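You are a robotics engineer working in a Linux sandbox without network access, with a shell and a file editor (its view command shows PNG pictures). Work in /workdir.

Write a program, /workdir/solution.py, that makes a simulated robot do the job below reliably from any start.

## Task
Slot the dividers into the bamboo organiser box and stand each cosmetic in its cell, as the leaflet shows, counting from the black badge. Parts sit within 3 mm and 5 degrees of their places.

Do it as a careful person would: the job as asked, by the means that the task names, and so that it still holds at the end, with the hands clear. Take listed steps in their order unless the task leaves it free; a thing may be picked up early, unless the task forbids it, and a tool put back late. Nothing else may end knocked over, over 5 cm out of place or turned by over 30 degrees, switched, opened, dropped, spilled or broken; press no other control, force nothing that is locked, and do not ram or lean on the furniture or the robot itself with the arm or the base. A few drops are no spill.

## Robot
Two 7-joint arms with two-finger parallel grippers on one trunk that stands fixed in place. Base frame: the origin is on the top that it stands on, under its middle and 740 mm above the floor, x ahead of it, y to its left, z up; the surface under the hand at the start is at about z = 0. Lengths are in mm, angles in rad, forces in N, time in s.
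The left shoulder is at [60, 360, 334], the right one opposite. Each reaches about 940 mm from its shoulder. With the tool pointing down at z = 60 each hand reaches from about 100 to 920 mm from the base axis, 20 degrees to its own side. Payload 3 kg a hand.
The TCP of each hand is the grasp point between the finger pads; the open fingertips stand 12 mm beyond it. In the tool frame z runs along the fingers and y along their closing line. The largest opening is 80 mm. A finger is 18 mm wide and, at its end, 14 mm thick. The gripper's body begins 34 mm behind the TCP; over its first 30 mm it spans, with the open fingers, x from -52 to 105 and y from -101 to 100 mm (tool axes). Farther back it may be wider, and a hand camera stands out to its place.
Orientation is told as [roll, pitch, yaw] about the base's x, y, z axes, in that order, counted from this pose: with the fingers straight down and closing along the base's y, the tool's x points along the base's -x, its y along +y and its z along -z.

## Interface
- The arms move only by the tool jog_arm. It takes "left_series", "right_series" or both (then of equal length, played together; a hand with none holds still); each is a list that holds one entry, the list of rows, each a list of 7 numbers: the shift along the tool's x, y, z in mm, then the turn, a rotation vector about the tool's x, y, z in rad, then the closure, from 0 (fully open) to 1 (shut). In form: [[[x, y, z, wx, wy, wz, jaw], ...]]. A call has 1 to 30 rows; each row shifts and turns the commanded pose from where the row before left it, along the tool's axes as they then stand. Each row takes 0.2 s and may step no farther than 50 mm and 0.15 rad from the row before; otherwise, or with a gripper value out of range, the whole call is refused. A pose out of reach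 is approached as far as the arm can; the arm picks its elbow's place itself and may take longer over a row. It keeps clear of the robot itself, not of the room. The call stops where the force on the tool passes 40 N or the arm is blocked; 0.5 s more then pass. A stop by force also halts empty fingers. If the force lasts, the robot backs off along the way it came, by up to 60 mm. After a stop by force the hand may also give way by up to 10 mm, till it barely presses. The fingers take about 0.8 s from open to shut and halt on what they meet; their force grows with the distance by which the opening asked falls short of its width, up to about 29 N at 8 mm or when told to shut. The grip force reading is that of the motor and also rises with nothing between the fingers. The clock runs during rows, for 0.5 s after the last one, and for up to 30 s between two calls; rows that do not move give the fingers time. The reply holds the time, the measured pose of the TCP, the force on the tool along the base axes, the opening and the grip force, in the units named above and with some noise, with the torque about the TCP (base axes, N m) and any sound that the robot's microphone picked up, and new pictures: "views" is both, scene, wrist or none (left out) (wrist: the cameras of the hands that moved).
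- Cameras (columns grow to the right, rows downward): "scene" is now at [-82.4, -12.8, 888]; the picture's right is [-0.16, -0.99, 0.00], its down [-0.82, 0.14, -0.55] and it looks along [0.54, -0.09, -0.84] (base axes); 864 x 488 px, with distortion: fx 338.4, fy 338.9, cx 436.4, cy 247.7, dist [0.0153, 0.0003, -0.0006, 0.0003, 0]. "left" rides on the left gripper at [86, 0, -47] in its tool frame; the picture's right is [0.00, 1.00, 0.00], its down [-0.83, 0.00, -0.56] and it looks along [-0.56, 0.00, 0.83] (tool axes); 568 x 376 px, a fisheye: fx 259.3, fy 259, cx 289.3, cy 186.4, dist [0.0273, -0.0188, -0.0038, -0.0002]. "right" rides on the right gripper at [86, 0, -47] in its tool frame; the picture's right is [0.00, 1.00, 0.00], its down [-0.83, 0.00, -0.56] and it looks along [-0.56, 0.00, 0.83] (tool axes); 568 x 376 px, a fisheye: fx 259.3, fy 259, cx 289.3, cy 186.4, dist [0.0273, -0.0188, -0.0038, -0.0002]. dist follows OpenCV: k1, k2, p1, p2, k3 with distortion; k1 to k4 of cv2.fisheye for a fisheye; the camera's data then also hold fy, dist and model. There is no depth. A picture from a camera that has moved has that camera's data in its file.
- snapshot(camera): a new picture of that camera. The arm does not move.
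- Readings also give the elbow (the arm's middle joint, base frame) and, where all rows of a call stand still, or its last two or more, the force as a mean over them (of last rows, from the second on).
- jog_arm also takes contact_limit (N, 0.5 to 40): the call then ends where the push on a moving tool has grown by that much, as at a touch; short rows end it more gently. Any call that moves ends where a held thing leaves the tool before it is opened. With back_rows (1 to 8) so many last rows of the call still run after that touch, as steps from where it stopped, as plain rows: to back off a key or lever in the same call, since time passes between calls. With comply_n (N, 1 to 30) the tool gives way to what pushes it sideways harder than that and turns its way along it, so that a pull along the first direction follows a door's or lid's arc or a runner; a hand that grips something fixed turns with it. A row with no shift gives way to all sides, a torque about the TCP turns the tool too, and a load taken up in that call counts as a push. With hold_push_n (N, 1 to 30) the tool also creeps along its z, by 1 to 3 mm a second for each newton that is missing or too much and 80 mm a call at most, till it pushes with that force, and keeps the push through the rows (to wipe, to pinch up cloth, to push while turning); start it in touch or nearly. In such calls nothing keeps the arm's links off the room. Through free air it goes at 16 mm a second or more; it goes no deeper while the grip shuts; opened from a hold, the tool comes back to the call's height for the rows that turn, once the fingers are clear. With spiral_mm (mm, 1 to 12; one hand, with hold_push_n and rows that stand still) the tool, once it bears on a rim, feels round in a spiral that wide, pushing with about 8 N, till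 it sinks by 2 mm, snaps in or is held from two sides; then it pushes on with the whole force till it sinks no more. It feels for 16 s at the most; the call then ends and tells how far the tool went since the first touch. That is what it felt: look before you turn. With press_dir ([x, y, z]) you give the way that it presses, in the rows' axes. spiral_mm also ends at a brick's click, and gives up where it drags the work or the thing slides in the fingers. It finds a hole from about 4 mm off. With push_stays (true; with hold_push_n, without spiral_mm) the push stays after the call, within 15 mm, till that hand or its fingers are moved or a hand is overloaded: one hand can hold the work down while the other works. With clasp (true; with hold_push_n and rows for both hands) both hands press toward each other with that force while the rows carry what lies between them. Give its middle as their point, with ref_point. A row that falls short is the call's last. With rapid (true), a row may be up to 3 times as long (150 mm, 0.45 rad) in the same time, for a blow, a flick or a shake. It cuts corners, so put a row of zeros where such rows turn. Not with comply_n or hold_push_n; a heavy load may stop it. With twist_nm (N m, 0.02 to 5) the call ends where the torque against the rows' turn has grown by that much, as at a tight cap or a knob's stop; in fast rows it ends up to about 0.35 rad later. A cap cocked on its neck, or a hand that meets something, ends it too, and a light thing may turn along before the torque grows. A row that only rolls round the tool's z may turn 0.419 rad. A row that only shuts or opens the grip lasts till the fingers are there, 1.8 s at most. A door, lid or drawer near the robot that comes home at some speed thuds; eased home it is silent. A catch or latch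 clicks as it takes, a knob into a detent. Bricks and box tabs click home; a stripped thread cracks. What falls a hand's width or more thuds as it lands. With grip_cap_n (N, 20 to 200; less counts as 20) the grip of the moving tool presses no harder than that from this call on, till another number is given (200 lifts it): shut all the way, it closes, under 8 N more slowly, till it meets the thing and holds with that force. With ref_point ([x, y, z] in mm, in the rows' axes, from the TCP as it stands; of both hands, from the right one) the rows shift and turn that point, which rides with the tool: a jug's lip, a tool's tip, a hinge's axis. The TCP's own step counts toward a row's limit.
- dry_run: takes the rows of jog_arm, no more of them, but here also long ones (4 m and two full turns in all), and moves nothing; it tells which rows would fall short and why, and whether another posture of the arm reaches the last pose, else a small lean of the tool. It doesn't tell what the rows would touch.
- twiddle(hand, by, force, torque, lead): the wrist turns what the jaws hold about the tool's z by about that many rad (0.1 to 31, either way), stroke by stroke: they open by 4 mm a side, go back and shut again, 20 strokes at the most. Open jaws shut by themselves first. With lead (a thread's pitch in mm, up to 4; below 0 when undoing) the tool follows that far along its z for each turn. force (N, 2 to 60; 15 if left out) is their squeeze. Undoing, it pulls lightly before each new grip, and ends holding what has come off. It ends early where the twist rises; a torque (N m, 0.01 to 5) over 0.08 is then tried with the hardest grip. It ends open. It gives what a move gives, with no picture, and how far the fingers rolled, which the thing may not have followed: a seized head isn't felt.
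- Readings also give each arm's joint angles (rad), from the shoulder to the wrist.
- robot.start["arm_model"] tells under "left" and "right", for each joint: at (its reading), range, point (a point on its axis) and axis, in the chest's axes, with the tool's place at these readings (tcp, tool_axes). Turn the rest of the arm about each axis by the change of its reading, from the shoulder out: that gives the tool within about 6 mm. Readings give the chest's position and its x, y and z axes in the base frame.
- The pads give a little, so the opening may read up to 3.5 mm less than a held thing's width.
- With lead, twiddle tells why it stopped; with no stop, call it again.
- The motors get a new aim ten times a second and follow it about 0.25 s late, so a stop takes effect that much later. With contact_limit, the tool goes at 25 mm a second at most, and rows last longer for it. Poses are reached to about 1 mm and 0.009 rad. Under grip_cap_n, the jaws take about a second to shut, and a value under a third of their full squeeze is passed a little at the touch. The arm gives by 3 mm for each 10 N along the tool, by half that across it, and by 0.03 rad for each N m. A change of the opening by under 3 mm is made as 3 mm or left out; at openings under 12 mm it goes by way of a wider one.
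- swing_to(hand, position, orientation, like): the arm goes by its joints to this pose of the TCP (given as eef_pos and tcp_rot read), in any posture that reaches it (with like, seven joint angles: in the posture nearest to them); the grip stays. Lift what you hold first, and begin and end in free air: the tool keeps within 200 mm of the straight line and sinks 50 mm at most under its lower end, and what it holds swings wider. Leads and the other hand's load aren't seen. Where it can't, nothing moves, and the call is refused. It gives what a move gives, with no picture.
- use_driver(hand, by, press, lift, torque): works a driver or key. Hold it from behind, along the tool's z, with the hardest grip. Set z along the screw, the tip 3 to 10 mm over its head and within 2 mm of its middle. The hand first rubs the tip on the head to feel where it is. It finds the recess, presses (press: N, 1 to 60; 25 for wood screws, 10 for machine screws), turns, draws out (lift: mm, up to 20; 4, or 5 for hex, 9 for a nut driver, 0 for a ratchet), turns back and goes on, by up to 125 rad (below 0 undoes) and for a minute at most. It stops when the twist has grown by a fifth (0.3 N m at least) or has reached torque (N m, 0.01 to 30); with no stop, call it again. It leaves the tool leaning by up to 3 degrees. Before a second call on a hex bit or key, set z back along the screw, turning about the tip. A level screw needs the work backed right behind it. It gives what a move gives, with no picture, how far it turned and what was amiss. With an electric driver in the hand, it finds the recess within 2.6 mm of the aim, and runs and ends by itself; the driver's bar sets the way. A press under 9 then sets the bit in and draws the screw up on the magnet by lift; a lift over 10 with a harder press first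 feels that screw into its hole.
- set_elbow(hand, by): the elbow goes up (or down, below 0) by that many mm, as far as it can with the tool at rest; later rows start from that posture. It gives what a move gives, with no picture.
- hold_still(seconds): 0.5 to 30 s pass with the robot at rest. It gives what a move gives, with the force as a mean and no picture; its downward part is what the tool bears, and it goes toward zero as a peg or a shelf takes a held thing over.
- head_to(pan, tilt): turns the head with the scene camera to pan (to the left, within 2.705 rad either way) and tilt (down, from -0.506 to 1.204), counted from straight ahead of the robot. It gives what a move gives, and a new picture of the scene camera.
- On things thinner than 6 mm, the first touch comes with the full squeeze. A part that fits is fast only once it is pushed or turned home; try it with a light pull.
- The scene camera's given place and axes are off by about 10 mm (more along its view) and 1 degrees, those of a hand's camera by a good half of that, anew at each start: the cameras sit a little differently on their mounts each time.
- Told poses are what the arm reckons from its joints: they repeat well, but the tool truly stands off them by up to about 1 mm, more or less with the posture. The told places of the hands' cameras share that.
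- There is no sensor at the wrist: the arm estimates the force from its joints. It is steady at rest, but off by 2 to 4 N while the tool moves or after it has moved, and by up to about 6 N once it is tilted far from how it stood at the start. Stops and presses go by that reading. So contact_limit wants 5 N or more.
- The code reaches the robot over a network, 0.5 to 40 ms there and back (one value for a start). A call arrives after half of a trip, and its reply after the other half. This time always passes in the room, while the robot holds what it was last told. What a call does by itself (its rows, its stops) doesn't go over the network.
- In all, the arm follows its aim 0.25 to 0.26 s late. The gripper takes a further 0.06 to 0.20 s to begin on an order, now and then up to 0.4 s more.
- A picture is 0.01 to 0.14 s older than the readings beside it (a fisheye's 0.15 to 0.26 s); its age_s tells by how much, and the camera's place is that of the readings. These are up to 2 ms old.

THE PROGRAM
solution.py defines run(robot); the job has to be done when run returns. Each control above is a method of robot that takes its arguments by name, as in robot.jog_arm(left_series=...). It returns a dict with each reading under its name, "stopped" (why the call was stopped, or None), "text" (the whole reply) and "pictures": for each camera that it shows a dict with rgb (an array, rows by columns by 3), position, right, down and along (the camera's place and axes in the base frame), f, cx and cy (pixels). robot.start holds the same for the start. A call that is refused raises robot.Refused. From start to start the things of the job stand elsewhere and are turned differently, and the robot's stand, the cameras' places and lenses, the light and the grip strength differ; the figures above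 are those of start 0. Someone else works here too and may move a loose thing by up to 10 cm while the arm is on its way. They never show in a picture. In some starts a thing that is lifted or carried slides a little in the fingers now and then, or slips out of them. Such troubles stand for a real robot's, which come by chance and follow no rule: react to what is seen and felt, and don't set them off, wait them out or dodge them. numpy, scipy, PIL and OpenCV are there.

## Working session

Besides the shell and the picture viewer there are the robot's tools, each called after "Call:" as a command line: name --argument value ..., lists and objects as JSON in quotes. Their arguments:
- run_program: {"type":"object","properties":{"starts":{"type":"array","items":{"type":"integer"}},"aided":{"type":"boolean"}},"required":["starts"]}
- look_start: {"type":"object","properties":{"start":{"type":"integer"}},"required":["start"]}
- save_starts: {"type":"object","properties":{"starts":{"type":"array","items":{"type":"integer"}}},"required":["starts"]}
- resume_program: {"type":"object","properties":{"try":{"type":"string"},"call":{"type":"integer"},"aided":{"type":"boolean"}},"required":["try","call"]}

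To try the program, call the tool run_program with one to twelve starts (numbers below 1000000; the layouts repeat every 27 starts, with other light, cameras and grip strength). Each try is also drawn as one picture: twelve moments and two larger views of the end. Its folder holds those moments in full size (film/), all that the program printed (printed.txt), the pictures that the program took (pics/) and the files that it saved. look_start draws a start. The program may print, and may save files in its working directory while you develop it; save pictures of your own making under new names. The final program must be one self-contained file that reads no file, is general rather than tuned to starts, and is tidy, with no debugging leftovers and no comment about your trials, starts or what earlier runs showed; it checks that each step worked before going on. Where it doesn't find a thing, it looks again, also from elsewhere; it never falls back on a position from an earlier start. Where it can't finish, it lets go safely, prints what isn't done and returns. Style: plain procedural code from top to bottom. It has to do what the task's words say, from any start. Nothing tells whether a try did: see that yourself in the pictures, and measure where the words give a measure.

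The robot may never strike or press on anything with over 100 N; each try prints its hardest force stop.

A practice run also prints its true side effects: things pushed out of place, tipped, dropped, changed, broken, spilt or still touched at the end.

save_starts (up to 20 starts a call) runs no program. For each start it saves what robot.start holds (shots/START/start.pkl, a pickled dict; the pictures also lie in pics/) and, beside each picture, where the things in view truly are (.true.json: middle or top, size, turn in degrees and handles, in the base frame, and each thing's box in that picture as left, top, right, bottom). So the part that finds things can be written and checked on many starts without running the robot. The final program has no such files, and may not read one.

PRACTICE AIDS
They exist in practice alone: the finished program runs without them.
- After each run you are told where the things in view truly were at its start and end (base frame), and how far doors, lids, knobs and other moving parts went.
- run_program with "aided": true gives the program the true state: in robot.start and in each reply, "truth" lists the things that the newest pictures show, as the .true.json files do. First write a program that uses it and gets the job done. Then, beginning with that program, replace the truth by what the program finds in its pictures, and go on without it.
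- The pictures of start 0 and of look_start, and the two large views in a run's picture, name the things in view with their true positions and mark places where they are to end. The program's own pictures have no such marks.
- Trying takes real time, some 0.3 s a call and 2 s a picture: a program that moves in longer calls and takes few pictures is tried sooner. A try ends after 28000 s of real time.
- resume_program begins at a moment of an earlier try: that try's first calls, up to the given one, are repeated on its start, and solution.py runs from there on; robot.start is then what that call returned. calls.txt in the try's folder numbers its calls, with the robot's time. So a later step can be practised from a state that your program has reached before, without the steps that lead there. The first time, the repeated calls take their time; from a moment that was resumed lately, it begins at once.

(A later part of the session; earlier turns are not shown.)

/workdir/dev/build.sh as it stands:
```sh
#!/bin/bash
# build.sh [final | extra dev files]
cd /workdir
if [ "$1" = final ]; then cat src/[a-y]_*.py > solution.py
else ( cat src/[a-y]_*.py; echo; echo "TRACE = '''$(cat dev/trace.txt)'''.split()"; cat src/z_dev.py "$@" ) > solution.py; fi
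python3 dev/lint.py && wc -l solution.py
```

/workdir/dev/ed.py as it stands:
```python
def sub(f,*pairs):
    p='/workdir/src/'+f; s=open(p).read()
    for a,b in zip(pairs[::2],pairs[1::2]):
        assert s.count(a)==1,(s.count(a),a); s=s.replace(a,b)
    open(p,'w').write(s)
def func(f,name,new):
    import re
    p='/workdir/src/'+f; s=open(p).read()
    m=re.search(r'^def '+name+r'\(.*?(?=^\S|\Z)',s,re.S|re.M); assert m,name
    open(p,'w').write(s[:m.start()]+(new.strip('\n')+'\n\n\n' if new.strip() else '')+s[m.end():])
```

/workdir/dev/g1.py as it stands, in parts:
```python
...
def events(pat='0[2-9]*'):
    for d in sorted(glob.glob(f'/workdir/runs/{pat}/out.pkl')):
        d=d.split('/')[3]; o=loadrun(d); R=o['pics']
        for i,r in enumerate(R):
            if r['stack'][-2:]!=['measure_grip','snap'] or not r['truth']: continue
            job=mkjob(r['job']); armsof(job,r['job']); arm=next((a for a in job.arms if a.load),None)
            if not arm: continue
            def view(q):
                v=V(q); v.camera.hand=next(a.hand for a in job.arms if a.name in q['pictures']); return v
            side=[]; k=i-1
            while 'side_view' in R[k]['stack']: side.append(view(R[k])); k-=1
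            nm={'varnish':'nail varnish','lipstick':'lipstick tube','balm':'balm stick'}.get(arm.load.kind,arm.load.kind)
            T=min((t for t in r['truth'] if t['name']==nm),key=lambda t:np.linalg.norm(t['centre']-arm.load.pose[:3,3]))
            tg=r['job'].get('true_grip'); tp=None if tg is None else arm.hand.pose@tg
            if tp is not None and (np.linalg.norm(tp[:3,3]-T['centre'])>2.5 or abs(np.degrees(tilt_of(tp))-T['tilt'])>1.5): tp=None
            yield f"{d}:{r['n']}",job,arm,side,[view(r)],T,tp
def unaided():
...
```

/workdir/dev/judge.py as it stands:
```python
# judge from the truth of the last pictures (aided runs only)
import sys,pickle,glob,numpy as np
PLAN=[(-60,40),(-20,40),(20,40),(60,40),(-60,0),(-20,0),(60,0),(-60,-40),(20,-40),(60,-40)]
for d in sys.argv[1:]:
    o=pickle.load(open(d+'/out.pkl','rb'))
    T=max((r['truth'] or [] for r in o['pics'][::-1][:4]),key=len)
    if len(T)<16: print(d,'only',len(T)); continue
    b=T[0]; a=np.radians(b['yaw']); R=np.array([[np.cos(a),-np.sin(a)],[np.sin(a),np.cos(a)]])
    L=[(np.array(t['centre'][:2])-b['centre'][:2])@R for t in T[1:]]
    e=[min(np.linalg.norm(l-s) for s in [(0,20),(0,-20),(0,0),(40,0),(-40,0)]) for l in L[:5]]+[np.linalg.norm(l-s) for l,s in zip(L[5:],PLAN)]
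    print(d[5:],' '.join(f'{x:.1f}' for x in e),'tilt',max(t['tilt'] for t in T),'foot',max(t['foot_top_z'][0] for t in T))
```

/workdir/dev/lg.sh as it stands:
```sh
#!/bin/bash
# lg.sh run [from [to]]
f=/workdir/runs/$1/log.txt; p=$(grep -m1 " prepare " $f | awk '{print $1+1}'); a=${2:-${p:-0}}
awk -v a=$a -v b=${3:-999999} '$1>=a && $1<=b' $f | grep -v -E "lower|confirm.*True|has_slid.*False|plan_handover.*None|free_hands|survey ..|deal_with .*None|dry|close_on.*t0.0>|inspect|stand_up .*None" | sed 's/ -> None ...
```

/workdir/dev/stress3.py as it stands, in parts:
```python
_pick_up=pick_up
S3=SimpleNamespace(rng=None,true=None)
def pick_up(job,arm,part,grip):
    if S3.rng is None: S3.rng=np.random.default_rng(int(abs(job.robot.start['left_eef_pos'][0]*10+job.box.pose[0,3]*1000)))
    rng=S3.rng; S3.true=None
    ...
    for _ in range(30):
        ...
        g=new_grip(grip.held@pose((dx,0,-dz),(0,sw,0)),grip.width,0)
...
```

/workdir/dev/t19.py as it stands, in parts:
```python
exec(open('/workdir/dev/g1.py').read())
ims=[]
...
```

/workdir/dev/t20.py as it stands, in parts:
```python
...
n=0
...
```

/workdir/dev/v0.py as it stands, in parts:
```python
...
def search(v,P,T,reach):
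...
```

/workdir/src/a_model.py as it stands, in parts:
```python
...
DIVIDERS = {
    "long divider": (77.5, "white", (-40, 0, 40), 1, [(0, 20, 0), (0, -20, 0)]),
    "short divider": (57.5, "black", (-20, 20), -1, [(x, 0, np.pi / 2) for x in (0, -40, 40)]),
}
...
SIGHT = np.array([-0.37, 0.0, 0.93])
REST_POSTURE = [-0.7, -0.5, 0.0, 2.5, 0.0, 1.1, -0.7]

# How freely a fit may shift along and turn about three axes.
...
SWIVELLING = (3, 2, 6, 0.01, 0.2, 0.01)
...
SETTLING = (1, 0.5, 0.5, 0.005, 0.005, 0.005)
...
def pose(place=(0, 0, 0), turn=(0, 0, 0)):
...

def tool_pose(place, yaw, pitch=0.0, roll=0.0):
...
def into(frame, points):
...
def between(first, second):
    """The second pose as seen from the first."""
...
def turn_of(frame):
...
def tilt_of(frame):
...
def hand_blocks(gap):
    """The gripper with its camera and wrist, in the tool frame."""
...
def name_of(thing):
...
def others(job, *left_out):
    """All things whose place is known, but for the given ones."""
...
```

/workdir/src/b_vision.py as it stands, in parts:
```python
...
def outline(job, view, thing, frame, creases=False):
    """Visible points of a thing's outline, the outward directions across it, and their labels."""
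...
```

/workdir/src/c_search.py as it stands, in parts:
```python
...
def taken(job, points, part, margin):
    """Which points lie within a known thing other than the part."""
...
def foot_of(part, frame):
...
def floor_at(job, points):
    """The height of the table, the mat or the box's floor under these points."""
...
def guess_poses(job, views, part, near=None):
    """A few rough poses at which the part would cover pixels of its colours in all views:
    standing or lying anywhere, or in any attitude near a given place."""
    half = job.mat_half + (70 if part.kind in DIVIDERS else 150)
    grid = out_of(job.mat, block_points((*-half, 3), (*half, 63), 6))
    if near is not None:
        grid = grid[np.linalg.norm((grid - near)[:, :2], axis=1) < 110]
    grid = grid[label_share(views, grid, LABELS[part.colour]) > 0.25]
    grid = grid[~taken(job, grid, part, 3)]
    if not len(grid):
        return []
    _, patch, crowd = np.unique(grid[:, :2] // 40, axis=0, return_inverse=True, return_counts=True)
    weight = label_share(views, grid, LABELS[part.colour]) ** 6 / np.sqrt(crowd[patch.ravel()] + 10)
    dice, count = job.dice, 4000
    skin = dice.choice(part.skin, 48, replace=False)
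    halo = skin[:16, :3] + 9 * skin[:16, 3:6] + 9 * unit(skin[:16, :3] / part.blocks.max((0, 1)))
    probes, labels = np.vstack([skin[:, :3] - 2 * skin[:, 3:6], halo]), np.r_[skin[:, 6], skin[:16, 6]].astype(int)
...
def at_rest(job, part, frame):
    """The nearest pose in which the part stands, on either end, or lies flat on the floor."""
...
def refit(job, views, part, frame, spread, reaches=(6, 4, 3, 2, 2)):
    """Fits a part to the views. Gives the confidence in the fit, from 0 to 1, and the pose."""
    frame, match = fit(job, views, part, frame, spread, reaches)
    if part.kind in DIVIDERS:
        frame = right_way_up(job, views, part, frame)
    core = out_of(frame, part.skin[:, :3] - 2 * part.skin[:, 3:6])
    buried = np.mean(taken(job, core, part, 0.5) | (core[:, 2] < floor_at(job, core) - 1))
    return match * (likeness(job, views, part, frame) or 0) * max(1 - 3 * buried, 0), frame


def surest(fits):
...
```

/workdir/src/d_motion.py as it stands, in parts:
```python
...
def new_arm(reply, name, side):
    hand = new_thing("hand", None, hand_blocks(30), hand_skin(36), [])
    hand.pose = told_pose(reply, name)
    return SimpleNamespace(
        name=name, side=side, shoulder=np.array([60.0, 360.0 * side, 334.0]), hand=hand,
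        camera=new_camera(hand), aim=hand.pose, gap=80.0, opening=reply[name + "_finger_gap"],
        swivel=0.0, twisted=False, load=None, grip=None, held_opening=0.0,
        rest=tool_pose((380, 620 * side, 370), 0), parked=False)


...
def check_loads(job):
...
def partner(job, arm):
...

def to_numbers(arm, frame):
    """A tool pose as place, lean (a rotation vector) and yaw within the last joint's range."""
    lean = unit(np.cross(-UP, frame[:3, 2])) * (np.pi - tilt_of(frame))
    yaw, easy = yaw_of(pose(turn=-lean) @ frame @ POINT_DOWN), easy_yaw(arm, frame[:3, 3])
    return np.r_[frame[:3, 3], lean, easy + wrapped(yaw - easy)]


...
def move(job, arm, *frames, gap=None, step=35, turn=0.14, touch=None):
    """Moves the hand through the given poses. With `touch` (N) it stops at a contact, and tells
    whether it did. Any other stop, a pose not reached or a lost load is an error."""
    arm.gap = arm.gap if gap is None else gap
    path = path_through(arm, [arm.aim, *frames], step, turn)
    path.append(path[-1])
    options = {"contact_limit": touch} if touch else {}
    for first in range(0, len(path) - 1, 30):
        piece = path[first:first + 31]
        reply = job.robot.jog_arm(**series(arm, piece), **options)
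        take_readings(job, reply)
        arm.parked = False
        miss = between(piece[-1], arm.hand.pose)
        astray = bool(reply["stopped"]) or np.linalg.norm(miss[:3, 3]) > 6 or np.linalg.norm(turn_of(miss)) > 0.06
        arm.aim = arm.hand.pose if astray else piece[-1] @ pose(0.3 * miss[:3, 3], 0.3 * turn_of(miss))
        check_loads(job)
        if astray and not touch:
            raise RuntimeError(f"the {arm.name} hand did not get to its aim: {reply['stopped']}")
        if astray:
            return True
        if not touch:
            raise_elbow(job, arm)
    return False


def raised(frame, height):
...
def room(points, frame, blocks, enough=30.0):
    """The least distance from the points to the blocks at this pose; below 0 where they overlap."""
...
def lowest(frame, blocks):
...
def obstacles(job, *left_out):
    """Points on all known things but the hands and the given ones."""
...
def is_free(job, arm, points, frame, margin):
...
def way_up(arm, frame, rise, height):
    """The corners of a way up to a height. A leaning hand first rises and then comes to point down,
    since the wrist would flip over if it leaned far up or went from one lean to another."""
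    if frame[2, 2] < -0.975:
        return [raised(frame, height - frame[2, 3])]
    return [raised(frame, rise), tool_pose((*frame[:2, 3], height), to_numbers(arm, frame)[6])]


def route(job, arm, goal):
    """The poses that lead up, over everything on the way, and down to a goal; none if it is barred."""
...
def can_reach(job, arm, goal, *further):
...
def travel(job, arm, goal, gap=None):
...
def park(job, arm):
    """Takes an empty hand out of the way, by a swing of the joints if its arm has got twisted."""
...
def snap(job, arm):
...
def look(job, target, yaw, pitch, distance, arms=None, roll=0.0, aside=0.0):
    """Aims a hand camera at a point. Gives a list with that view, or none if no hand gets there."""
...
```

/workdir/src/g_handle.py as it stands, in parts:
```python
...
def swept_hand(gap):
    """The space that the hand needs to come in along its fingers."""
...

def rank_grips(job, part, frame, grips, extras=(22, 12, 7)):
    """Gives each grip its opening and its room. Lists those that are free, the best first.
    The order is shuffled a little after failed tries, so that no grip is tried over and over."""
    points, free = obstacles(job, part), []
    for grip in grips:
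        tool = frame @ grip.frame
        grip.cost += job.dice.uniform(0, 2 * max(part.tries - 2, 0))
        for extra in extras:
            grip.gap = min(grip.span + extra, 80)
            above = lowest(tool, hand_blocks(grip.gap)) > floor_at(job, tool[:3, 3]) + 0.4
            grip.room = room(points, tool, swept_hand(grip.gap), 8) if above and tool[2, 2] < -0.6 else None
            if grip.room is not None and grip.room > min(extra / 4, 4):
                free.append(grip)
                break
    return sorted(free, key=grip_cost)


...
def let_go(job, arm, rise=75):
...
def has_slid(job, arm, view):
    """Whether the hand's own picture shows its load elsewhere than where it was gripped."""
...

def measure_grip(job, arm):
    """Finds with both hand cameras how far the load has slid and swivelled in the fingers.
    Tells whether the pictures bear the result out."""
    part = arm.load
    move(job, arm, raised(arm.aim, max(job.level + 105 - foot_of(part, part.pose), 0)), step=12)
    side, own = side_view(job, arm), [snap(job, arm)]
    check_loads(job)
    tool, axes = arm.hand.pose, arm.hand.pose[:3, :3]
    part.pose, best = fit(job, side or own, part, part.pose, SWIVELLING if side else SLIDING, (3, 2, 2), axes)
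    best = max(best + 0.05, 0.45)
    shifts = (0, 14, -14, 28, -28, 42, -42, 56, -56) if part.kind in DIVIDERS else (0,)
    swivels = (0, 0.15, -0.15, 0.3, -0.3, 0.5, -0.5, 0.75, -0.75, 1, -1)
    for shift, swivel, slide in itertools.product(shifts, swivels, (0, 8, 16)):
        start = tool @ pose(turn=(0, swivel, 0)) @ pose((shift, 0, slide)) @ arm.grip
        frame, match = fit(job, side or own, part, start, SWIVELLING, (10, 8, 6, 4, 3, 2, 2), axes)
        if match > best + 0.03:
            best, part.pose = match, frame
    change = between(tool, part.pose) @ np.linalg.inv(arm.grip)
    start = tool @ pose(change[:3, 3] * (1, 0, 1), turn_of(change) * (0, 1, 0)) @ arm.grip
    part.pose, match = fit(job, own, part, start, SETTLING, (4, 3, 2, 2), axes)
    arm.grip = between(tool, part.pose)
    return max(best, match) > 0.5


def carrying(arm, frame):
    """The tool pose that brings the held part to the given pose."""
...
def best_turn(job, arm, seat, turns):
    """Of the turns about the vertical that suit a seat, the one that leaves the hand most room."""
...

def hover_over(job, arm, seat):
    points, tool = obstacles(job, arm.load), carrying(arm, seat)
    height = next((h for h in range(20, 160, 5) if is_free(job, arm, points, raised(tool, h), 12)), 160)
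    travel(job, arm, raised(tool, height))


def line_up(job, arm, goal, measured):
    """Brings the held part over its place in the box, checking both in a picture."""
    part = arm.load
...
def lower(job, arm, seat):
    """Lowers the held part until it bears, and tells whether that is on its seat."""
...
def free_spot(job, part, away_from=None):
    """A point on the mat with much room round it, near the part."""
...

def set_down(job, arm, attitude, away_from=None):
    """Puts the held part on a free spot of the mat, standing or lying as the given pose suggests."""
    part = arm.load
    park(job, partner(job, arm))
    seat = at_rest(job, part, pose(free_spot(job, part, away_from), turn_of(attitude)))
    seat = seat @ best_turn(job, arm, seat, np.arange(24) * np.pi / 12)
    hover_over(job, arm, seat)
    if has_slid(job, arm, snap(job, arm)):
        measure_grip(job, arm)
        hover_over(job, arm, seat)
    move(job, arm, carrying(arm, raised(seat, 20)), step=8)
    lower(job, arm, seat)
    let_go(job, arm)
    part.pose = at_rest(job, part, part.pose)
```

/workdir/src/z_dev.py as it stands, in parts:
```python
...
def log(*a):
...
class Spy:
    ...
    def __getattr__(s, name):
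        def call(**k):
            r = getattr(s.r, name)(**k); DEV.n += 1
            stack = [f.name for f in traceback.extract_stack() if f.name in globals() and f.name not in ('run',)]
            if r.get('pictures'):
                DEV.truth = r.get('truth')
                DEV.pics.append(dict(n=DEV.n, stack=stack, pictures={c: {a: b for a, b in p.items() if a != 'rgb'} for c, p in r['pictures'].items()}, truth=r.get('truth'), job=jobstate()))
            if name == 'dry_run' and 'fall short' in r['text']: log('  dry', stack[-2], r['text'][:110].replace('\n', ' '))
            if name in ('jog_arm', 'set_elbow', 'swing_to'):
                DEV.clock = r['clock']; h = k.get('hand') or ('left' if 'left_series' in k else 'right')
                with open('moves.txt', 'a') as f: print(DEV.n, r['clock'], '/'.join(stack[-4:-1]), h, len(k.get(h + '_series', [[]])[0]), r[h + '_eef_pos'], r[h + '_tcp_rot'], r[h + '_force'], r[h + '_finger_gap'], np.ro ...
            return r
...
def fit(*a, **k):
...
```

```bash
cd /workdir && cp -r src dev/src_v1 && cat > /tmp/e.py <<'EOF'
exec(open('dev/ed.py').read())
sub('a_model.py','REST_POSTURE = [-0.7, -0.5, 0.0, 2.5, 0.0, 1.1, -0.7]\n','''REST_POSTURE = [-0.35, 0.1, 0.0, 1.9, 0.0, 1.15, -0.35]
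MOST_LEAN = 0.85
''')
sub('d_motion.py','rest=tool_pose((380, 620 * side, 370), 0)','rest=tool_pose((620, 570 * side, 370), 0)',
'''    for first in range(0, len(path) - 1, 30):
        piece = path[first:first + 31]
''','''    rows = 10 if max(map(lean_of, path)) > 0.55 and not touch else 30
    for first in range(0, len(path) - 1, rows):
        piece = path[first:first + rows + 1]
''',
'''def to_numbers(arm, frame):''','''def lean_of(frame):
    return np.pi - tilt_of(frame)


def to_numbers(arm, frame):''',
'* (np.pi - tilt_of(frame))\n    yaw','* lean_of(frame)\n    yaw',
'if frame[2, 2] < -0.975:','if lean_of(frame) < 0.22:')
func('c_search.py','taken','''
def inside(things, points, margin):
    """Which points lie within any of the things."""
    within = np.zeros(len(points), bool)
    for thing in things:
        local = into(thing.pose, points)[:, None]
        within |= ((local > thing.blocks[:, 0] - margin) & (local < thing.blocks[:, 1] + margin)).all(2).any(1)
    return within
''')
sub('c_search.py','taken(job, grid, part, 3)','inside(others(job, part), grid, 3)',
'''    buried = np.mean(taken(job, core, part, 0.5) | (core[:, 2] < floor_at(job, core) - 1))''',
'''    buried = np.mean(inside(others(job, part, *job.fixtures), core, 0.5) | (core[:, 2] < floor_at(job, core) - 1))''')
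sub('g_handle.py','''def rank_grips(''','''def is_workable(job, tool, gap):
    """Whether the hand leans moderately and keeps off the floor at this pose."""
    return lean_of(tool) < MOST_LEAN and lowest(tool, hand_blocks(gap)) > floor_at(job, tool[:3, 3]) + 0.4


def rank_grips(''',
'''            above = lowest(tool, hand_blocks(grip.gap)) > floor_at(job, tool[:3, 3]) + 0.4
            grip.room = room(points, tool, swept_hand(grip.gap), 8) if above and tool[2, 2] < -0.6 else None
''','''            grip.room = room(points, tool, swept_hand(grip.gap), 8) if is_workable(job, tool, grip.gap) else None
''')
func('g_handle.py','side_view','''
def side_views(job, arm):
    """Shows the load to the other hand's camera, turned to either side so that the gripper's body
    hides neither end. Gives these views, placed as they stand to the load at the end."""
    helper, place = partner(job, arm), arm.aim[:3, 3]
    ahead, aside, _ = place - (helper.rest[:3, 3] + helper.shoulder) / 2
    pitch = -0.5 if arm.load.kind in DIVIDERS else -0.7
    for bearing in np.arctan2(aside, ahead) + np.array([0, 0.35, -0.35]):
        pairs = [[tool_pose(place, bearing + side * turn) for turn in turns]
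                 for side in (-1, 1) for turns in ((1.1, 2.05), (2.05, 1.1))]
        pairs.sort(key=lambda pair: abs(to_numbers(arm, pair[0])[6] - to_numbers(arm, arm.aim)[6]))
        first, second = next((pair for pair in pairs if can_reach(job, arm, *pair)), (arm.aim, arm.aim))
        travel(job, arm, first)
        for distance in (290, 360):
            for view in look(job, arm.load.pose[:3, 3], bearing, pitch, distance, [helper]):
                views, standpoint = [view], between(arm.hand.pose, view.pose)
                if frames := route(job, arm, second):
                    move(job, arm, *frames)
                    views.append(snap(job, helper))
                view.pose = arm.hand.pose @ standpoint
                park(job, helper)
                return views
    return []


def fit_grip(job, arm, side, own, change):
    """Fits the load, starting from a slide and swivel between the pads. Gives the evidence for
    the result, in points of the outline and with a leaning toward small changes, and the pose."""
    part, tool = arm.load, arm.hand.pose
    evidence = 0.0
    for views, spread, reaches in ((side or own, SWIVELLING, (10, 8, 6, 4, 3, 2, 2)), (own, SETTLING, (4, 3, 2, 2))):
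        start = tool @ pose(change[:3, 3] * (1, 0, 1), turn_of(change) * (0, 1, 0)) @ arm.grip
        frame, match = max((fit(job, views, part, start, spread, steps, tool[:3, :3])
                            for steps in (reaches[-3:], reaches)), key=lambda found: found[1])
        evidence += (match - 0.4) * sum(len(outline(job, view, part, frame)[0]) for view in views)
        change = between(tool, frame) @ np.linalg.inv(arm.grip)
    return evidence - 10 * np.linalg.norm(turn_of(change)) - np.linalg.norm(change[:3, 3]) / 5, frame
''')
func('g_handle.py','measure_grip','''
def measure_grip(job, arm):
    """Finds with both hand cameras how far the load has slid and swivelled in the fingers.
    Tells whether the pictures show that clearly."""
    part = arm.load
    move(job, arm, raised(arm.aim, max(job.level + 105 - foot_of(part, part.pose), 0)), step=12)
    side, own = side_views(job, arm), [snap(job, arm)]
    check_loads(job)
    shifts = range(-45, 46, 15) if part.kind in DIVIDERS else [0]
    evidence, frame = surest(fit_grip(job, arm, side, own, pose(turn=(0, swivel, 0)) @ pose((shift, 0, slide)))
                             for shift in shifts for swivel in np.arange(-4, 5) * 0.18 for slide in (0, 11))
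    if evidence > 15:
        part.pose, arm.grip = frame, between(arm.hand.pose, frame)
    return evidence > 15
''')
func('g_handle.py','hover_over','''
def hover_over(job, arm, seat):
    points, tool = obstacles(job, arm.load), carrying(arm, seat)
    if lean_of(tool) > MOST_LEAN:
        raise RuntimeError(f"the {name_of(arm.load)} hangs askew in the fingers")
    height = next((h for h in range(20, 160, 5) if is_free(job, arm, points, raised(tool, h), 12)), 160)
    travel(job, arm, raised(tool, height))
''')
func('g_handle.py','set_down','''
def set_down(job, arm, attitude, away_from=None):
    """Puts the held part on a free spot of the mat, standing or lying as the given pose suggests,
    or else as it hangs in the fingers."""
    part = arm.load
    park(job, partner(job, arm))
    spot = free_spot(job, part, away_from)
    for measured in (False, True):
        seat = at_rest(job, part, pose(spot, turn_of(attitude)))
        if not is_workable(job, raised(carrying(arm, seat), 4), arm.held_opening):
            seat = tool_pose(spot, 0) @ arm.grip
            seat = raised(seat, job.level - foot_of(part, seat))
        seat = seat @ best_turn(job, arm, seat, np.arange(24) * np.pi / 12)
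        hover_over(job, arm, seat)
        if measured or not has_slid(job, arm, snap(job, arm)):
            break
        measure_grip(job, arm)
    lower(job, arm, seat)
    let_go(job, arm)
    part.pose = at_rest(job, part, part.pose)
''')
EOF
python3 /tmp/e.py; sed -i "s/'side_view' in R\[k\]\['stack'\]: side.append(view(R\[k\])); k-=1/'side_view' in R[k]['stack'] or 'side_views' in R[k]['stack']:\n                v=view(R[k]); v.pose=arm.hand.pose@between(R[k]['job']['arms'][arm.name][0],v.pose); side.append(v); k-=1/" dev/g1.py
sed -i "s/r\[h + '_finger_gap'\], np.round(r\[h + '_joint angles'\], 1).tolist(),/r[h + '_finger_gap'], np.round(r[h + '_joint angles'], 1).tolist(), np.round(r[h + '_elbow']).tolist(),/" src/z_dev.py
cat > dev/t21.py <<'EOF'
exec(open('/workdir/dev/g1.py').read())
for name,job,arm,side,own,T,tp in itertools.chain(unaided() if len(sys.argv)<2 else [],events(*sys.argv[1:])):
    part=arm.load; t=time.time()
    shifts = range(-45, 46, 15) if part.kind in DIVIDERS else [0]
    F=[fit_grip(job, arm, side, own, pose(turn=(0, swivel, 0)) @ pose((shift, 0, slide))) for shift in shifts for swivel in np.arange(-4, 5) * 0.18 for slide in (0, 11)]
    e,f=surest(F); rival=max([x for x,g in F if np.linalg.norm((g-f)[:3,3])>6 or tilt_of(between(f,g))>.12],default=-99)
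    ax=arm.hand.pose[:3,:3]
    err=((f[:3,3]-T['centre'])@ax,'tilt %.1f/%d'%(np.degrees(tilt_of(f)),T['tilt'])) if tp is None else ((f-tp)[:3,3]@ax,'dtilt %.1f of %d'%(np.degrees(tilt_of(between(f,tp))),T['tilt']))
    print(name.replace('start',''),name_of(part)[:13],len(side),'ev %.0f rival %.0f'%(e,rival),err[0].round(1),err[1],'%.0fs'%(time.time()-t),flush=True)
EOF
dev/build.sh dev/stress3.py; timeout 560 python3 dev/t21.py
```

```text
unused: ['sys']
1862 solution.py
046_61:249 white long di 1 ev 38 rival 17 [ 1.   0.3 -0.3] tilt 0.5/0 8s
046_61:267 white long di 1 ev 36 rival 23 [1.  0.3 0.3] tilt 1.3/0 7s
046_966:170 white long di 1 ev 39 rival 17 [ 0.1 -0.1 -1.5] tilt 1.0/0 9sTraceback (most recent call last):
  File "/workdir/dev/t21.py", line 2, in <module>
    for name,job,arm,side,own,T,tp in itertools.chain(unaided() if len(sys.argv)<2 else [],events(*sys.argv[1:])):
                                      ~~~~~~~~~~~~~~~^^^^^^^^^^^^^^^^^^^^^^^^^^^^^^^^^^^^^^^^^^^^^^^^^^^^^^^^^^^^
  File "<string>", line 22, in events
  File "<string>", line 19, in view
  File "<string>", line 47, in V
KeyError: 'file'
```

Call:
run_program --starts '[88,1201]' --aided true

```text
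start 88: the program ran to its end; ended at 1565 s after 924 calls; force stops 0; side effects: none; picture: runs/048_start88/film.png
truly, at the start (base frame, mm): bamboo organiser box middle [467.0, -28.0, 29.0], turned 135.0 degrees; long divider middle [672.0, -148.0, 26.0], turned 135.0 degrees; long divider middle [633.0, -187.0, 26.0], turned 135.0 degrees; short divider middle [590.0, -230.0, 26.0], turned 135.0 degrees; short divider middle [552.0, -269.0, 26.0], turned 135.0 degrees; short divider middle [513.0, -308.0, 26.0], turned 135.0 degrees; nail varnish middle [297.0, 113.0, 45.0], turned 135.0 degrees; nail varnish middle [240.0, -42.0, 45.0], turned 135.0 degrees; nail varnish middle [400.0, 117.0, 45.0], turned 135.0 degrees; nail varnish middle [244.0, 60.0, 45.0], turned 135.0 degrees; lipstick tube middle [301.0, 216.0, 46.0], turned 135.0 degrees; lipstick tube middle [293.0, 11.0, 46.0], turned 135.0 degrees; lipstick tube middle [191.0, 7.0, 46.0], turned 135.0 degrees; balm stick middle [194.0, 110.0, 39.0], turned 135.0 degrees; balm stick middle [346.0, 64.0, 39.0], turned 135.0 degrees; balm stick middle [350.0, 166.0, 39.0], turned 135.0 degrees
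truly, at the end (base frame, mm): bamboo organiser box middle [468.0, -31.0, 29.0], turned 136.0 degrees; long divider middle [482.0, -17.0, 32.0], turned 136.0 degrees; long divider middle [455.0, -46.0, 32.0], turned 136.0 degrees; short divider middle [468.0, -31.0, 32.0], turned 46.0 degrees; short divider middle [497.0, -59.0, 32.0], turned 46.0 degrees; short divider middle [439.0, -3.0, 32.0], turned 46.0 degrees; nail varnish middle [485.0, -100.0, 51.0], turned 133.0 degrees; nail varnish middle [455.0, -75.0, 51.0], turned 149.0 degrees; nail varnish middle [426.0, -47.0, 51.0], turned 136.0 degrees; nail varnish middle [398.0, -18.0, 51.0], turned 138.0 degrees; lipstick tube middle [511.0, -70.0, 52.0], turned 114.0 degrees; lipstick tube middle [482.0, -43.0, 52.0], turned 125.0 degrees; lipstick tube middle [425.0, 10.0, 52.0], turned 117.0 degrees; balm stick middle [539.0, -43.0, 45.0], turned 79.0 degrees; balm stick middle [482.0, 11.0, 45.0], turned 162.0 degrees; balm stick middle [452.0, 41.0, 45.0], turned 126.0 degrees
Setback: the orange lipstick does not sit in its place.
All parts are in place.

start 1201: the program ran to its end; ended at 1403 s after 896 calls; force stops 0; side effects: none; picture: runs/048_start1201/film.png
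truly, at the start (base frame, mm): bamboo organiser box middle [560.0, -100.0, 29.0], turned 90.0 degrees; long divider middle [620.0, -330.0, 26.0], turned 90.0 degrees; long divider middle [565.0, -330.0, 26.0], turned 90.0 degrees; short divider middle [505.0, -330.0, 26.0], turned 90.0 degrees; short divider middle [450.0, -330.0, 26.0], turned 90.0 degrees; short divider middle [395.0, -330.0, 26.0], turned 90.0 degrees; nail varnish middle [540.0, 120.0, 45.0], turned 90.0 degrees; nail varnish middle [390.0, 50.0, 45.0], turned 90.0 degrees; nail varnish middle [615.0, 50.0, 45.0], turned 90.0 degrees; nail varnish middle [465.0, 120.0, 45.0], turned 90.0 degrees; lipstick tube middle [615.0, 190.0, 46.0], turned 90.0 degrees; lipstick tube middle [465.0, 50.0, 46.0], turned 90.0 degrees; lipstick tube middle [390.0, 120.0, 46.0], turned 90.0 degrees; balm stick middle [465.0, 190.0, 39.0], turned 90.0 degrees; balm stick middle [540.0, 50.0, 39.0], turned 90.0 degrees; balm stick middle [615.0, 120.0, 39.0], turned 90.0 degrees
truly, at the end (base frame, mm): bamboo organiser box middle [562.0, -102.0, 29.0], turned 89.0 degrees; long divider middle [582.0, -103.0, 32.0], turned 89.0 degrees; long divider middle [542.0, -103.0, 32.0], turned 90.0 degrees; short divider middle [562.0, -103.0, 32.0], turned 180.0 degrees; short divider middle [561.0, -143.0, 32.0], turned -1.0 degrees; short divider middle [562.0, -63.0, 32.0], turned 180.0 degrees; nail varnish middle [522.0, -162.0, 51.0], turned 88.0 degrees; nail varnish middle [521.0, -122.0, 51.0], turned 88.0 degrees; nail varnish middle [522.0, -82.0, 51.0], turned 91.0 degrees; nail varnish middle [523.0, -41.0, 51.0], turned 88.0 degrees; lipstick tube middle [561.0, -162.0, 52.0], turned 95.0 degrees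; lipstick tube middle [562.0, -122.0, 52.0], turned 116.0 degrees; lipstick tube middle [564.0, -42.0, 52.0], turned 114.0 degrees; balm stick middle [600.0, -162.0, 45.0], turned 118.0 degrees; balm stick middle [601.0, -81.0, 45.0], turned 92.0 degrees; balm stick middle [601.0, -44.0, 45.0], turned 111.0 degrees
Setback: the red lipstick does not sit in its place.
Setback: the pink lipstick does not sit in its place.
All parts are in place.
```

```bash
cd /workdir && sed -i "s/or not r\['truth'\]: continue/or not r['truth'] or 'file' not in R[-1]: continue/" dev/g1.py; python3 dev/judge.py runs/048*; for d in runs/048*; do grep -E "INJECT|has_slid|measure_grip|ERR|confirm.*False|END" $d/log.txt | python3 -c "
import sys,re
for l in sys.stdin:
    l=re.sub(r'<.*?\] y\S+ (t\S+)>',r'\1',l); l=re.sub(r' m \[.*| true y\S+','',l); w=l.split()
    if w[1]=='INJECT': print(); print(w[0],w[3][:5],*w[-5:-2:2],end=' ')
    elif w[1]=='has_slid': print('slid' if 'True' in l else 'HELD '+' '.join(l[l.index('err'):].split()[:-2]),end=' ')
    elif w[1]=='measure_grip': print('|',' '.join(l[re.search(r' t\d',l).start():].split()),end=' ')
    else: print('|',' '.join(w)[:110],end=' ')
"; done
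```

```text
048_start1201 0.7 1.3 1.0 1.1 1.2 1.3 1.0 0.8 0.3 0.0 0.3 1.0 1.2 2.2 2.4 tilt 0 foot 14.0
048_start88 0.4 1.1 0.0 0.3 0.3 2.2 1.4 1.1 1.0 2.7 1.9 0.7 0.9 0.9 1.7 tilt 1 foot 14.0

126 long -0.02 0.9 HELD err[ 0.1 0.6 -0.1] t1 
147 long -0.08 2.4 HELD err[0.2 0.1 2.8] t4 | t5.1 err[ 0.6 -0.1 -2.1] t5 -> True 
207 short -0.36 3.6 HELD err[-4.9 -0.1 2.4] t21 | t13.2 err[ 0.4 -0.6 0.5] t13 -> True 
249 short -0.32 4.1 slid | t17.9 err[0.7 0.2 1.5] t19 -> True 
289 short -0.04 3.0 slid | t1.5 err[-0.1 -0.8 -0.1] t3 -> True 
348 varni 0.10 5.5 HELD err[-0.7 3. 4.4] t5 | t6.0 err[-0.4 -0.6 0.4] t5 -> True 
389 varni -0.26 0.8 slid | t14.9 err[ 0.3 -0.2 -0.8] t15 -> True 
427 varni -0.04 5.6 slid | t1.9 err[-1. -0.4 0.5] t2 -> True 
465 varni 0.04 4.9 slid | t2.5 err[-0.2 -0.6 0.5] t2 -> True 
504 lipst 0.06 4.4 HELD err[-0.6 0.7 3.3] t4 | 515 confirm red lipstick t0.0 err[ 0.4 -0.1 -0.3] t0 -> False | 534 confirm red lipstick t0.0 err[ 1.2 0.6 -0.3] t0 -> False | 534 ERR deal_with the red lipstick does not sit in its place HELD err[-0.1 -0.4 -0.1] t0 
598 lipst 0.09 1.7 HELD err[-1. 1. 0.6] t5 
618 lipst -0.09 5.6 HELD err[ 1.6 -2.8 4.9] t5 | 629 confirm pink lipstick t0.0 err[ 0.7 -0.9 -0.3] t0 -> False | 646 confirm pink lipstick t0.0 err[ 0.9 -0.7 -0.3] t0 -> False | 646 ERR deal_with the pink lipstick does not sit in its place HELD err[ 0.6 -0.8 -0.6] t0 
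711 balm -0.04 2.4 slid | t2.3 err[ 1.1 -0. 0.1] t3 -> True 
751 balm 0.03 1.9 HELD err[0.4 0.3 1. ] t2 
771 balm 0.02 5.8 slid | t2.0 err[ 1.1 -0.1 0.4] t2 -> True | 822 confirm orange lipstick t0.0 err[ 0.7 0.6 -0.3] t0 -> False slid | t0.7 err[ 0.3 -0.8 0.3] t0 -> True | 861 confirm orange lipstick t0.0 err[-3.3 -0.5 -0.3] t0 -> False | 896 END clock 1403.3 cpu 103 pics 168 
135 long -0.02 1.5 HELD err[-2.4 2. 0.5] t2 | t2.3 err[ 0. 0. -2.] t2 -> True 
176 long -0.20 2.2 HELD err[-2.7 2.6 0.2] t11 | t13.6 err[-0. 0.3 -0.7] t14 -> True 
238 short -0.37 5.2 HELD err[4.7 5.1 3.1] t21 | t20.9 err[-0.6 0.4 0.4] t20 -> True 
279 short 0.08 4.4 HELD err[-0.4 -1.5 2.6] t5 | t9.0 err[0.1 0.1 0.6] t8 -> True HELD err[ 0.7 0.9 -0.8] t6 | t12.2 err[0.3 0.7 0.2] t13 -> True 
380 varni 0.12 1.3 HELD err[-1.7 4.9 0. ] t7 | t7.1 err[-0.9 -0.3 -0.3] t7 -> True 
429 varni -0.12 3.0 slid | t6.3 err[-0.6 0.4 -0.5] t7 -> True 
470 varni 0.03 4.0 slid | t1.9 err[-0.6 0.2 -1.2] t2 -> True 
515 varni 0.10 1.9 HELD err[ 1.1 -1.1 1.3] t6 | t6.3 err[ 0.4 -0.2 -1.1] t7 -> True 
570 lipst -0.11 3.7 slid | t6.3 err[ 0.1 0.6 -0.6] t6 -> True 
613 lipst -0.11 5.0 HELD err[-0.3 3.5 3.8] t6 | 624 confirm orange lipstick t0.0 err[-0.2 -0.6 -1. ] t0 -> False | 641 confirm orange lipstick t0.0 err[-0.1 1. -1. ] t0 -> False | 641 ERR deal_with the orange lipstick does not sit in its place HELD err[-0.4 1.1 -1.4] t0 
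711 lipst -0.54 2.8 slid | t31.9 err[ 0.2 0.1 -0.8] t31 -> True | 744 confirm pink lipstick t0.0 err[-0.3 1.7 -1. ] t0 -> False 
773 balm 0.02 5.9 slid | t1.9 err[ 0.3 -0.5 0.1] t1 -> True 
814 balm -0.07 1.9 slid | t3.7 err[0.7 0.6 0.4] t4 -> True 
856 balm -0.06 2.1 slid | t4.3 err[ 0.1 0.7 -0.4] t4 -> True | 887 confirm green balm t0.0 err[ 0.3 -0.4 -1. ] t0 -> False | 924 END clock 1564.7 cpu 116 pics 162 
```

```bash
cd /workdir && python3 - <<'EOF'
import re,glob,numpy as np
n=0
for f in sorted(glob.glob('/workdir/runs/0[1-4]*/log.txt')):
    if '048' in f: continue
    for l in open(f):
        m=re.search(r'has_slid (.*?) <.*err\[(.*?)\] true y\S+ t(\d+) -> (\w+)',l)
        if not m: continue
        n+=1; e=np.array(m[2].split(),float)
        if np.abs(e).max()>2.2 or 2<int(m[3])<80: print(f.split('/')[3].replace('start',''),l.split()[0],m[1][-13:],e,'t'+m[3],m[4])
print(n)
EOF
```

```text
018_2 13 urple varnish [ 1.5 -5.1  2.9] t6 True
018_2 164 ellow varnish [ 0.2 -3.1  0.9] t0 False
019_2 12  long divider [-0.6  3.   2.8] t6 True
019_2 953 short divider [-0.9  0.4 -0. ] t5 False
021_12 340 short divider [0.6 0.6 3.1] t0 True
024_12 4 short divider [42.5 -0.2 10.9] t6 True
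027_17 313 red varnish [ 0.  -2.3 -0. ] t0 False
027_19 392 ange lipstick [-0.4 -1.   2.4] t0 True
027_20 202 short divider [0.4 0.2 5.5] t0 True
028_23 2621 short divider [0.5 0.3 6. ] t7 False
028_23 2626 short divider [0.4 0.3 5.7] t7 False
037_26 291  long divider [0.5 0.8 4.1] t90 True
037_26 544  long divider [-0.5  0.4  2.9] t0 True
037_26 718 urple varnish [  2.7 -19.2  11.4] t33 True
037_26 1547 ellow varnish [-0.3  0.   2.3] t1 True
037_26 2475 blue balm [-0.6  1.   2.3] t2 False
038_26 4 urple varnish [  3.6 -17.7  12.3] t31 True
042_26 1176 teal varnish [-1.5  1.5  5.4] t90 True
043_29 307 ellow varnish [-0.1  0.9 18. ] t1 True
486
```

```bash
cd /workdir && python3 dev/t20.py '048*' 14; cat > dev/t22.py <<'EOF'
import re,glob,sys,numpy as np
for f in sorted(glob.glob(f'/workdir/runs/{sys.argv[1]}/moves.txt')):
    Q=[]
    for l in open(f):
        m=re.findall(r'\[([-0-9., ]+)\]',l)
        if len(m)>=5: Q.append([*map(float,m[4].split(',')),int(l.split()[0]),abs(float(m[3].split(',')[2])),abs(float(m[3].split(',')[4]))])
        if 'blocked' in l or 'passed its limit' in l: print('  ',l.split()[0],l.split()[2],l[l.index("['"):][:130].strip())
    Q=np.array(Q); i=Q[:,2].argmin(); print(f.split('/')[3],'lowest elbow',Q[i],'q3',Q[:,4].max(),'q5',Q[:,5].max())
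EOF
python3 dev/t22.py '048*'; cat dev/mk.py
```

```text
0
048_start1201 lowest elbow [282. 143. 437. 797.   0.   0.] q3 0.9 q5 1.2
048_start88 lowest elbow [ 3.11e+02 -2.30e+02  4.97e+02  1.73e+02  3.00e-01  5.00e-01] q3 0.9 q5 1.1
# mk.py run call 'DROPS literal' 'python to run'  -> dev solution that restores the job state at that picture call
import sys,pickle,base64,subprocess
o=pickle.load(open(f'/workdir/runs/{sys.argv[1]}/out.pkl','rb'))
i=next(i for i,r in enumerate(o['pics']) if r['n']>=int(sys.argv[2])); print('resume at',o['pics'][i]['n'],o['pics'][i]['stack'][-3:],'next',o['pics'][i+1]['stack'][-2:])
open('/tmp/x.py','w').write(f'''
import base64
STATE=pickle.loads(base64.b64decode({base64.b64encode(pickle.dumps(o['pics'][i+1]['job']))!r}))
DROPS={sys.argv[3]}
'''+open('/workdir/dev/inject.py').read()+'''
def _run(robot):
    s=STATE
    job=SimpleNamespace(robot=robot,arms=[new_arm(robot.start,"left",1),new_arm(robot.start,"right",-1)],box=new_box(),parts=[],fixtures=[],level=s['level'],mat=s['mat'],mat_half=s['mat_half'],first_views=[],dice=np.random.default_rng(0))
    job.box.pose=s['box']; DEV.job=job
    for k,c,p,g,pl in s['parts']:
        t=new_divider(k) if k in DIVIDERS else new_cosmetic(k,c); t.pose,t.goal,t.placed=p,g,pl; job.parts.append(t)
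    for k,b,p in s['fixtures']: job.fixtures.append(new_obstacle(k,*b[0],12 if k=='leaflet' else 4,p))
    for a in job.arms: a.camera.mount=s['arms'][a.name][1]; a.gap=a.opening
    P=lambda *k: [p for p in job.parts if p.kind in k or name_of(p) in k]
    '''+sys.argv[4]+'''
    print([name_of(p) for p in job.parts if not p.placed])
''')
subprocess.run(['/workdir/dev/build.sh','/tmp/x.py'])
```

```bash
cd /workdir && python3 dev/mk.py 047_start61 305 '{}' 'globals()["newness"]=lambda job,part,frame: 1.0 if on_mat(job,frame[:3,3],-8) else 0.8; recover(job); fill_in(job,P("teal varnish"))'
```

```text
unused: ['lay', 'sys', 'tip', 'hold', 'nudge']
1889 solution.py
resume at 305 ['pick_up', 'close_on', 'snap'] next ['look', 'snap']
```

Call:
resume_program --try "047_start61" --call 305 --aided true

```text
start 61: the program ran to its end; ended at 925 s after 202 calls; force stops 0; side effects: none; picture: runs/049_start61/film.png
truly, at the start (base frame, mm): bamboo organiser box middle [467.0, -28.0, 29.0], turned 135.0 degrees; long divider middle [672.0, -148.0, 26.0], turned 135.0 degrees; long divider middle [633.0, -187.0, 26.0], turned 135.0 degrees; short divider middle [590.0, -230.0, 26.0], turned 135.0 degrees; short divider middle [552.0, -269.0, 26.0], turned 135.0 degrees; short divider middle [513.0, -308.0, 26.0], turned 135.0 degrees; nail varnish middle [297.0, 113.0, 45.0], turned 135.0 degrees; nail varnish middle [240.0, -42.0, 45.0], turned 135.0 degrees; nail varnish middle [400.0, 117.0, 45.0], turned 135.0 degrees; nail varnish middle [244.0, 60.0, 45.0], turned 135.0 degrees; lipstick tube middle [301.0, 216.0, 46.0], turned 135.0 degrees; lipstick tube middle [293.0, 11.0, 46.0], turned 135.0 degrees; lipstick tube middle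 [191.0, 7.0, 46.0], turned 135.0 degrees; balm stick middle [194.0, 110.0, 39.0], turned 135.0 degrees; balm stick middle [346.0, 64.0, 39.0], turned 135.0 degrees; balm stick middle [350.0, 166.0, 39.0], turned 135.0 degrees
truly, at the end (base frame, mm): bamboo organiser box middle [466.0, -30.0, 29.0], turned 135.0 degrees; long divider middle [480.0, -16.0, 32.0], turned 135.0 degrees; long divider middle [451.0, -44.0, 32.0], turned 135.0 degrees; short divider middle [466.0, -30.0, 32.0], turned 45.0 degrees; short divider middle [494.0, -59.0, 32.0], turned -135.0 degrees; short divider middle [437.0, -2.0, 32.0], turned 45.0 degrees; nail varnish middle [481.0, -101.0, 51.0], turned 136.0 degrees; nail varnish middle [451.0, -72.0, 51.0], turned -145.0 degrees; nail varnish middle [424.0, -45.0, 51.0], turned 132.0 degrees; nail varnish middle [243.0, 61.0, 45.0], turned 135.0 degrees; lipstick tube middle [300.0, 216.0, 46.0], turned 135.0 degrees; lipstick tube middle [292.0, 11.0, 46.0], turned 134.0 degrees; lipstick tube middle [190.0, 9.0, 46.0], turned 133.0 degrees; balm stick middle [194.0, 110.0, 39.0], turned 135.0 degrees; balm stick middle [345.0, 63.0, 39.0], turned 135.0 degrees; balm stick middle [349.0, 166.0, 39.0], turned 135.0 degrees
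Setback: the left hand did not get to its aim: None.
['yellow varnish', 'pink lipstick', 'red lipstick', 'orange lipstick', 'green balm', 'blue balm', 'yellow balm']
```

```bash
cd /workdir && N=20 W=150 dev/lg.sh 049_start61 0; python3 dev/t22.py '049*'
```

```text
 58 locate teal varnish <[193.2 -76.4 19.8] y-34.1 t107.9> err[-0.8 -0.4 -0.2] true y132.0 t107 m [0.81 0.81 0.49 0.56]
 84 plan_handover (teal varnish,frame=<[ -0.3 1. -21.1] y79.3 t90.0> width=28.62 cost=0.64 gap=50.62 room=8.00) -> (left,<[396.8 -96.5 133. ] y-13.1 t
 92 close_on teal varnish <[192.8 -76.1 20.3] y-35.3 t107.4> err[-1.2 -0.1 0.3] true y132.0 t107 m [0.81 0.81]
 106 close_on teal varnish <[396.6 -96.8 131.1] y-14.0 t42.1> err[-0.4 0.2 -0.9] true y-162.0 t45 m [0.79]
 112 ERR set_down the left hand did not get to its aim: None
 125 set_down (right,<[ -0.5 0. -26.8] y-75.0 t0.0>)
 202 END clock 924.1 cpu 13 pics 31
049_start61 lowest elbow [3.28e+02 3.62e+02 5.21e+02 9.60e+01 1.00e+00 1.00e-01] q3 2.1 q5 2.8
```

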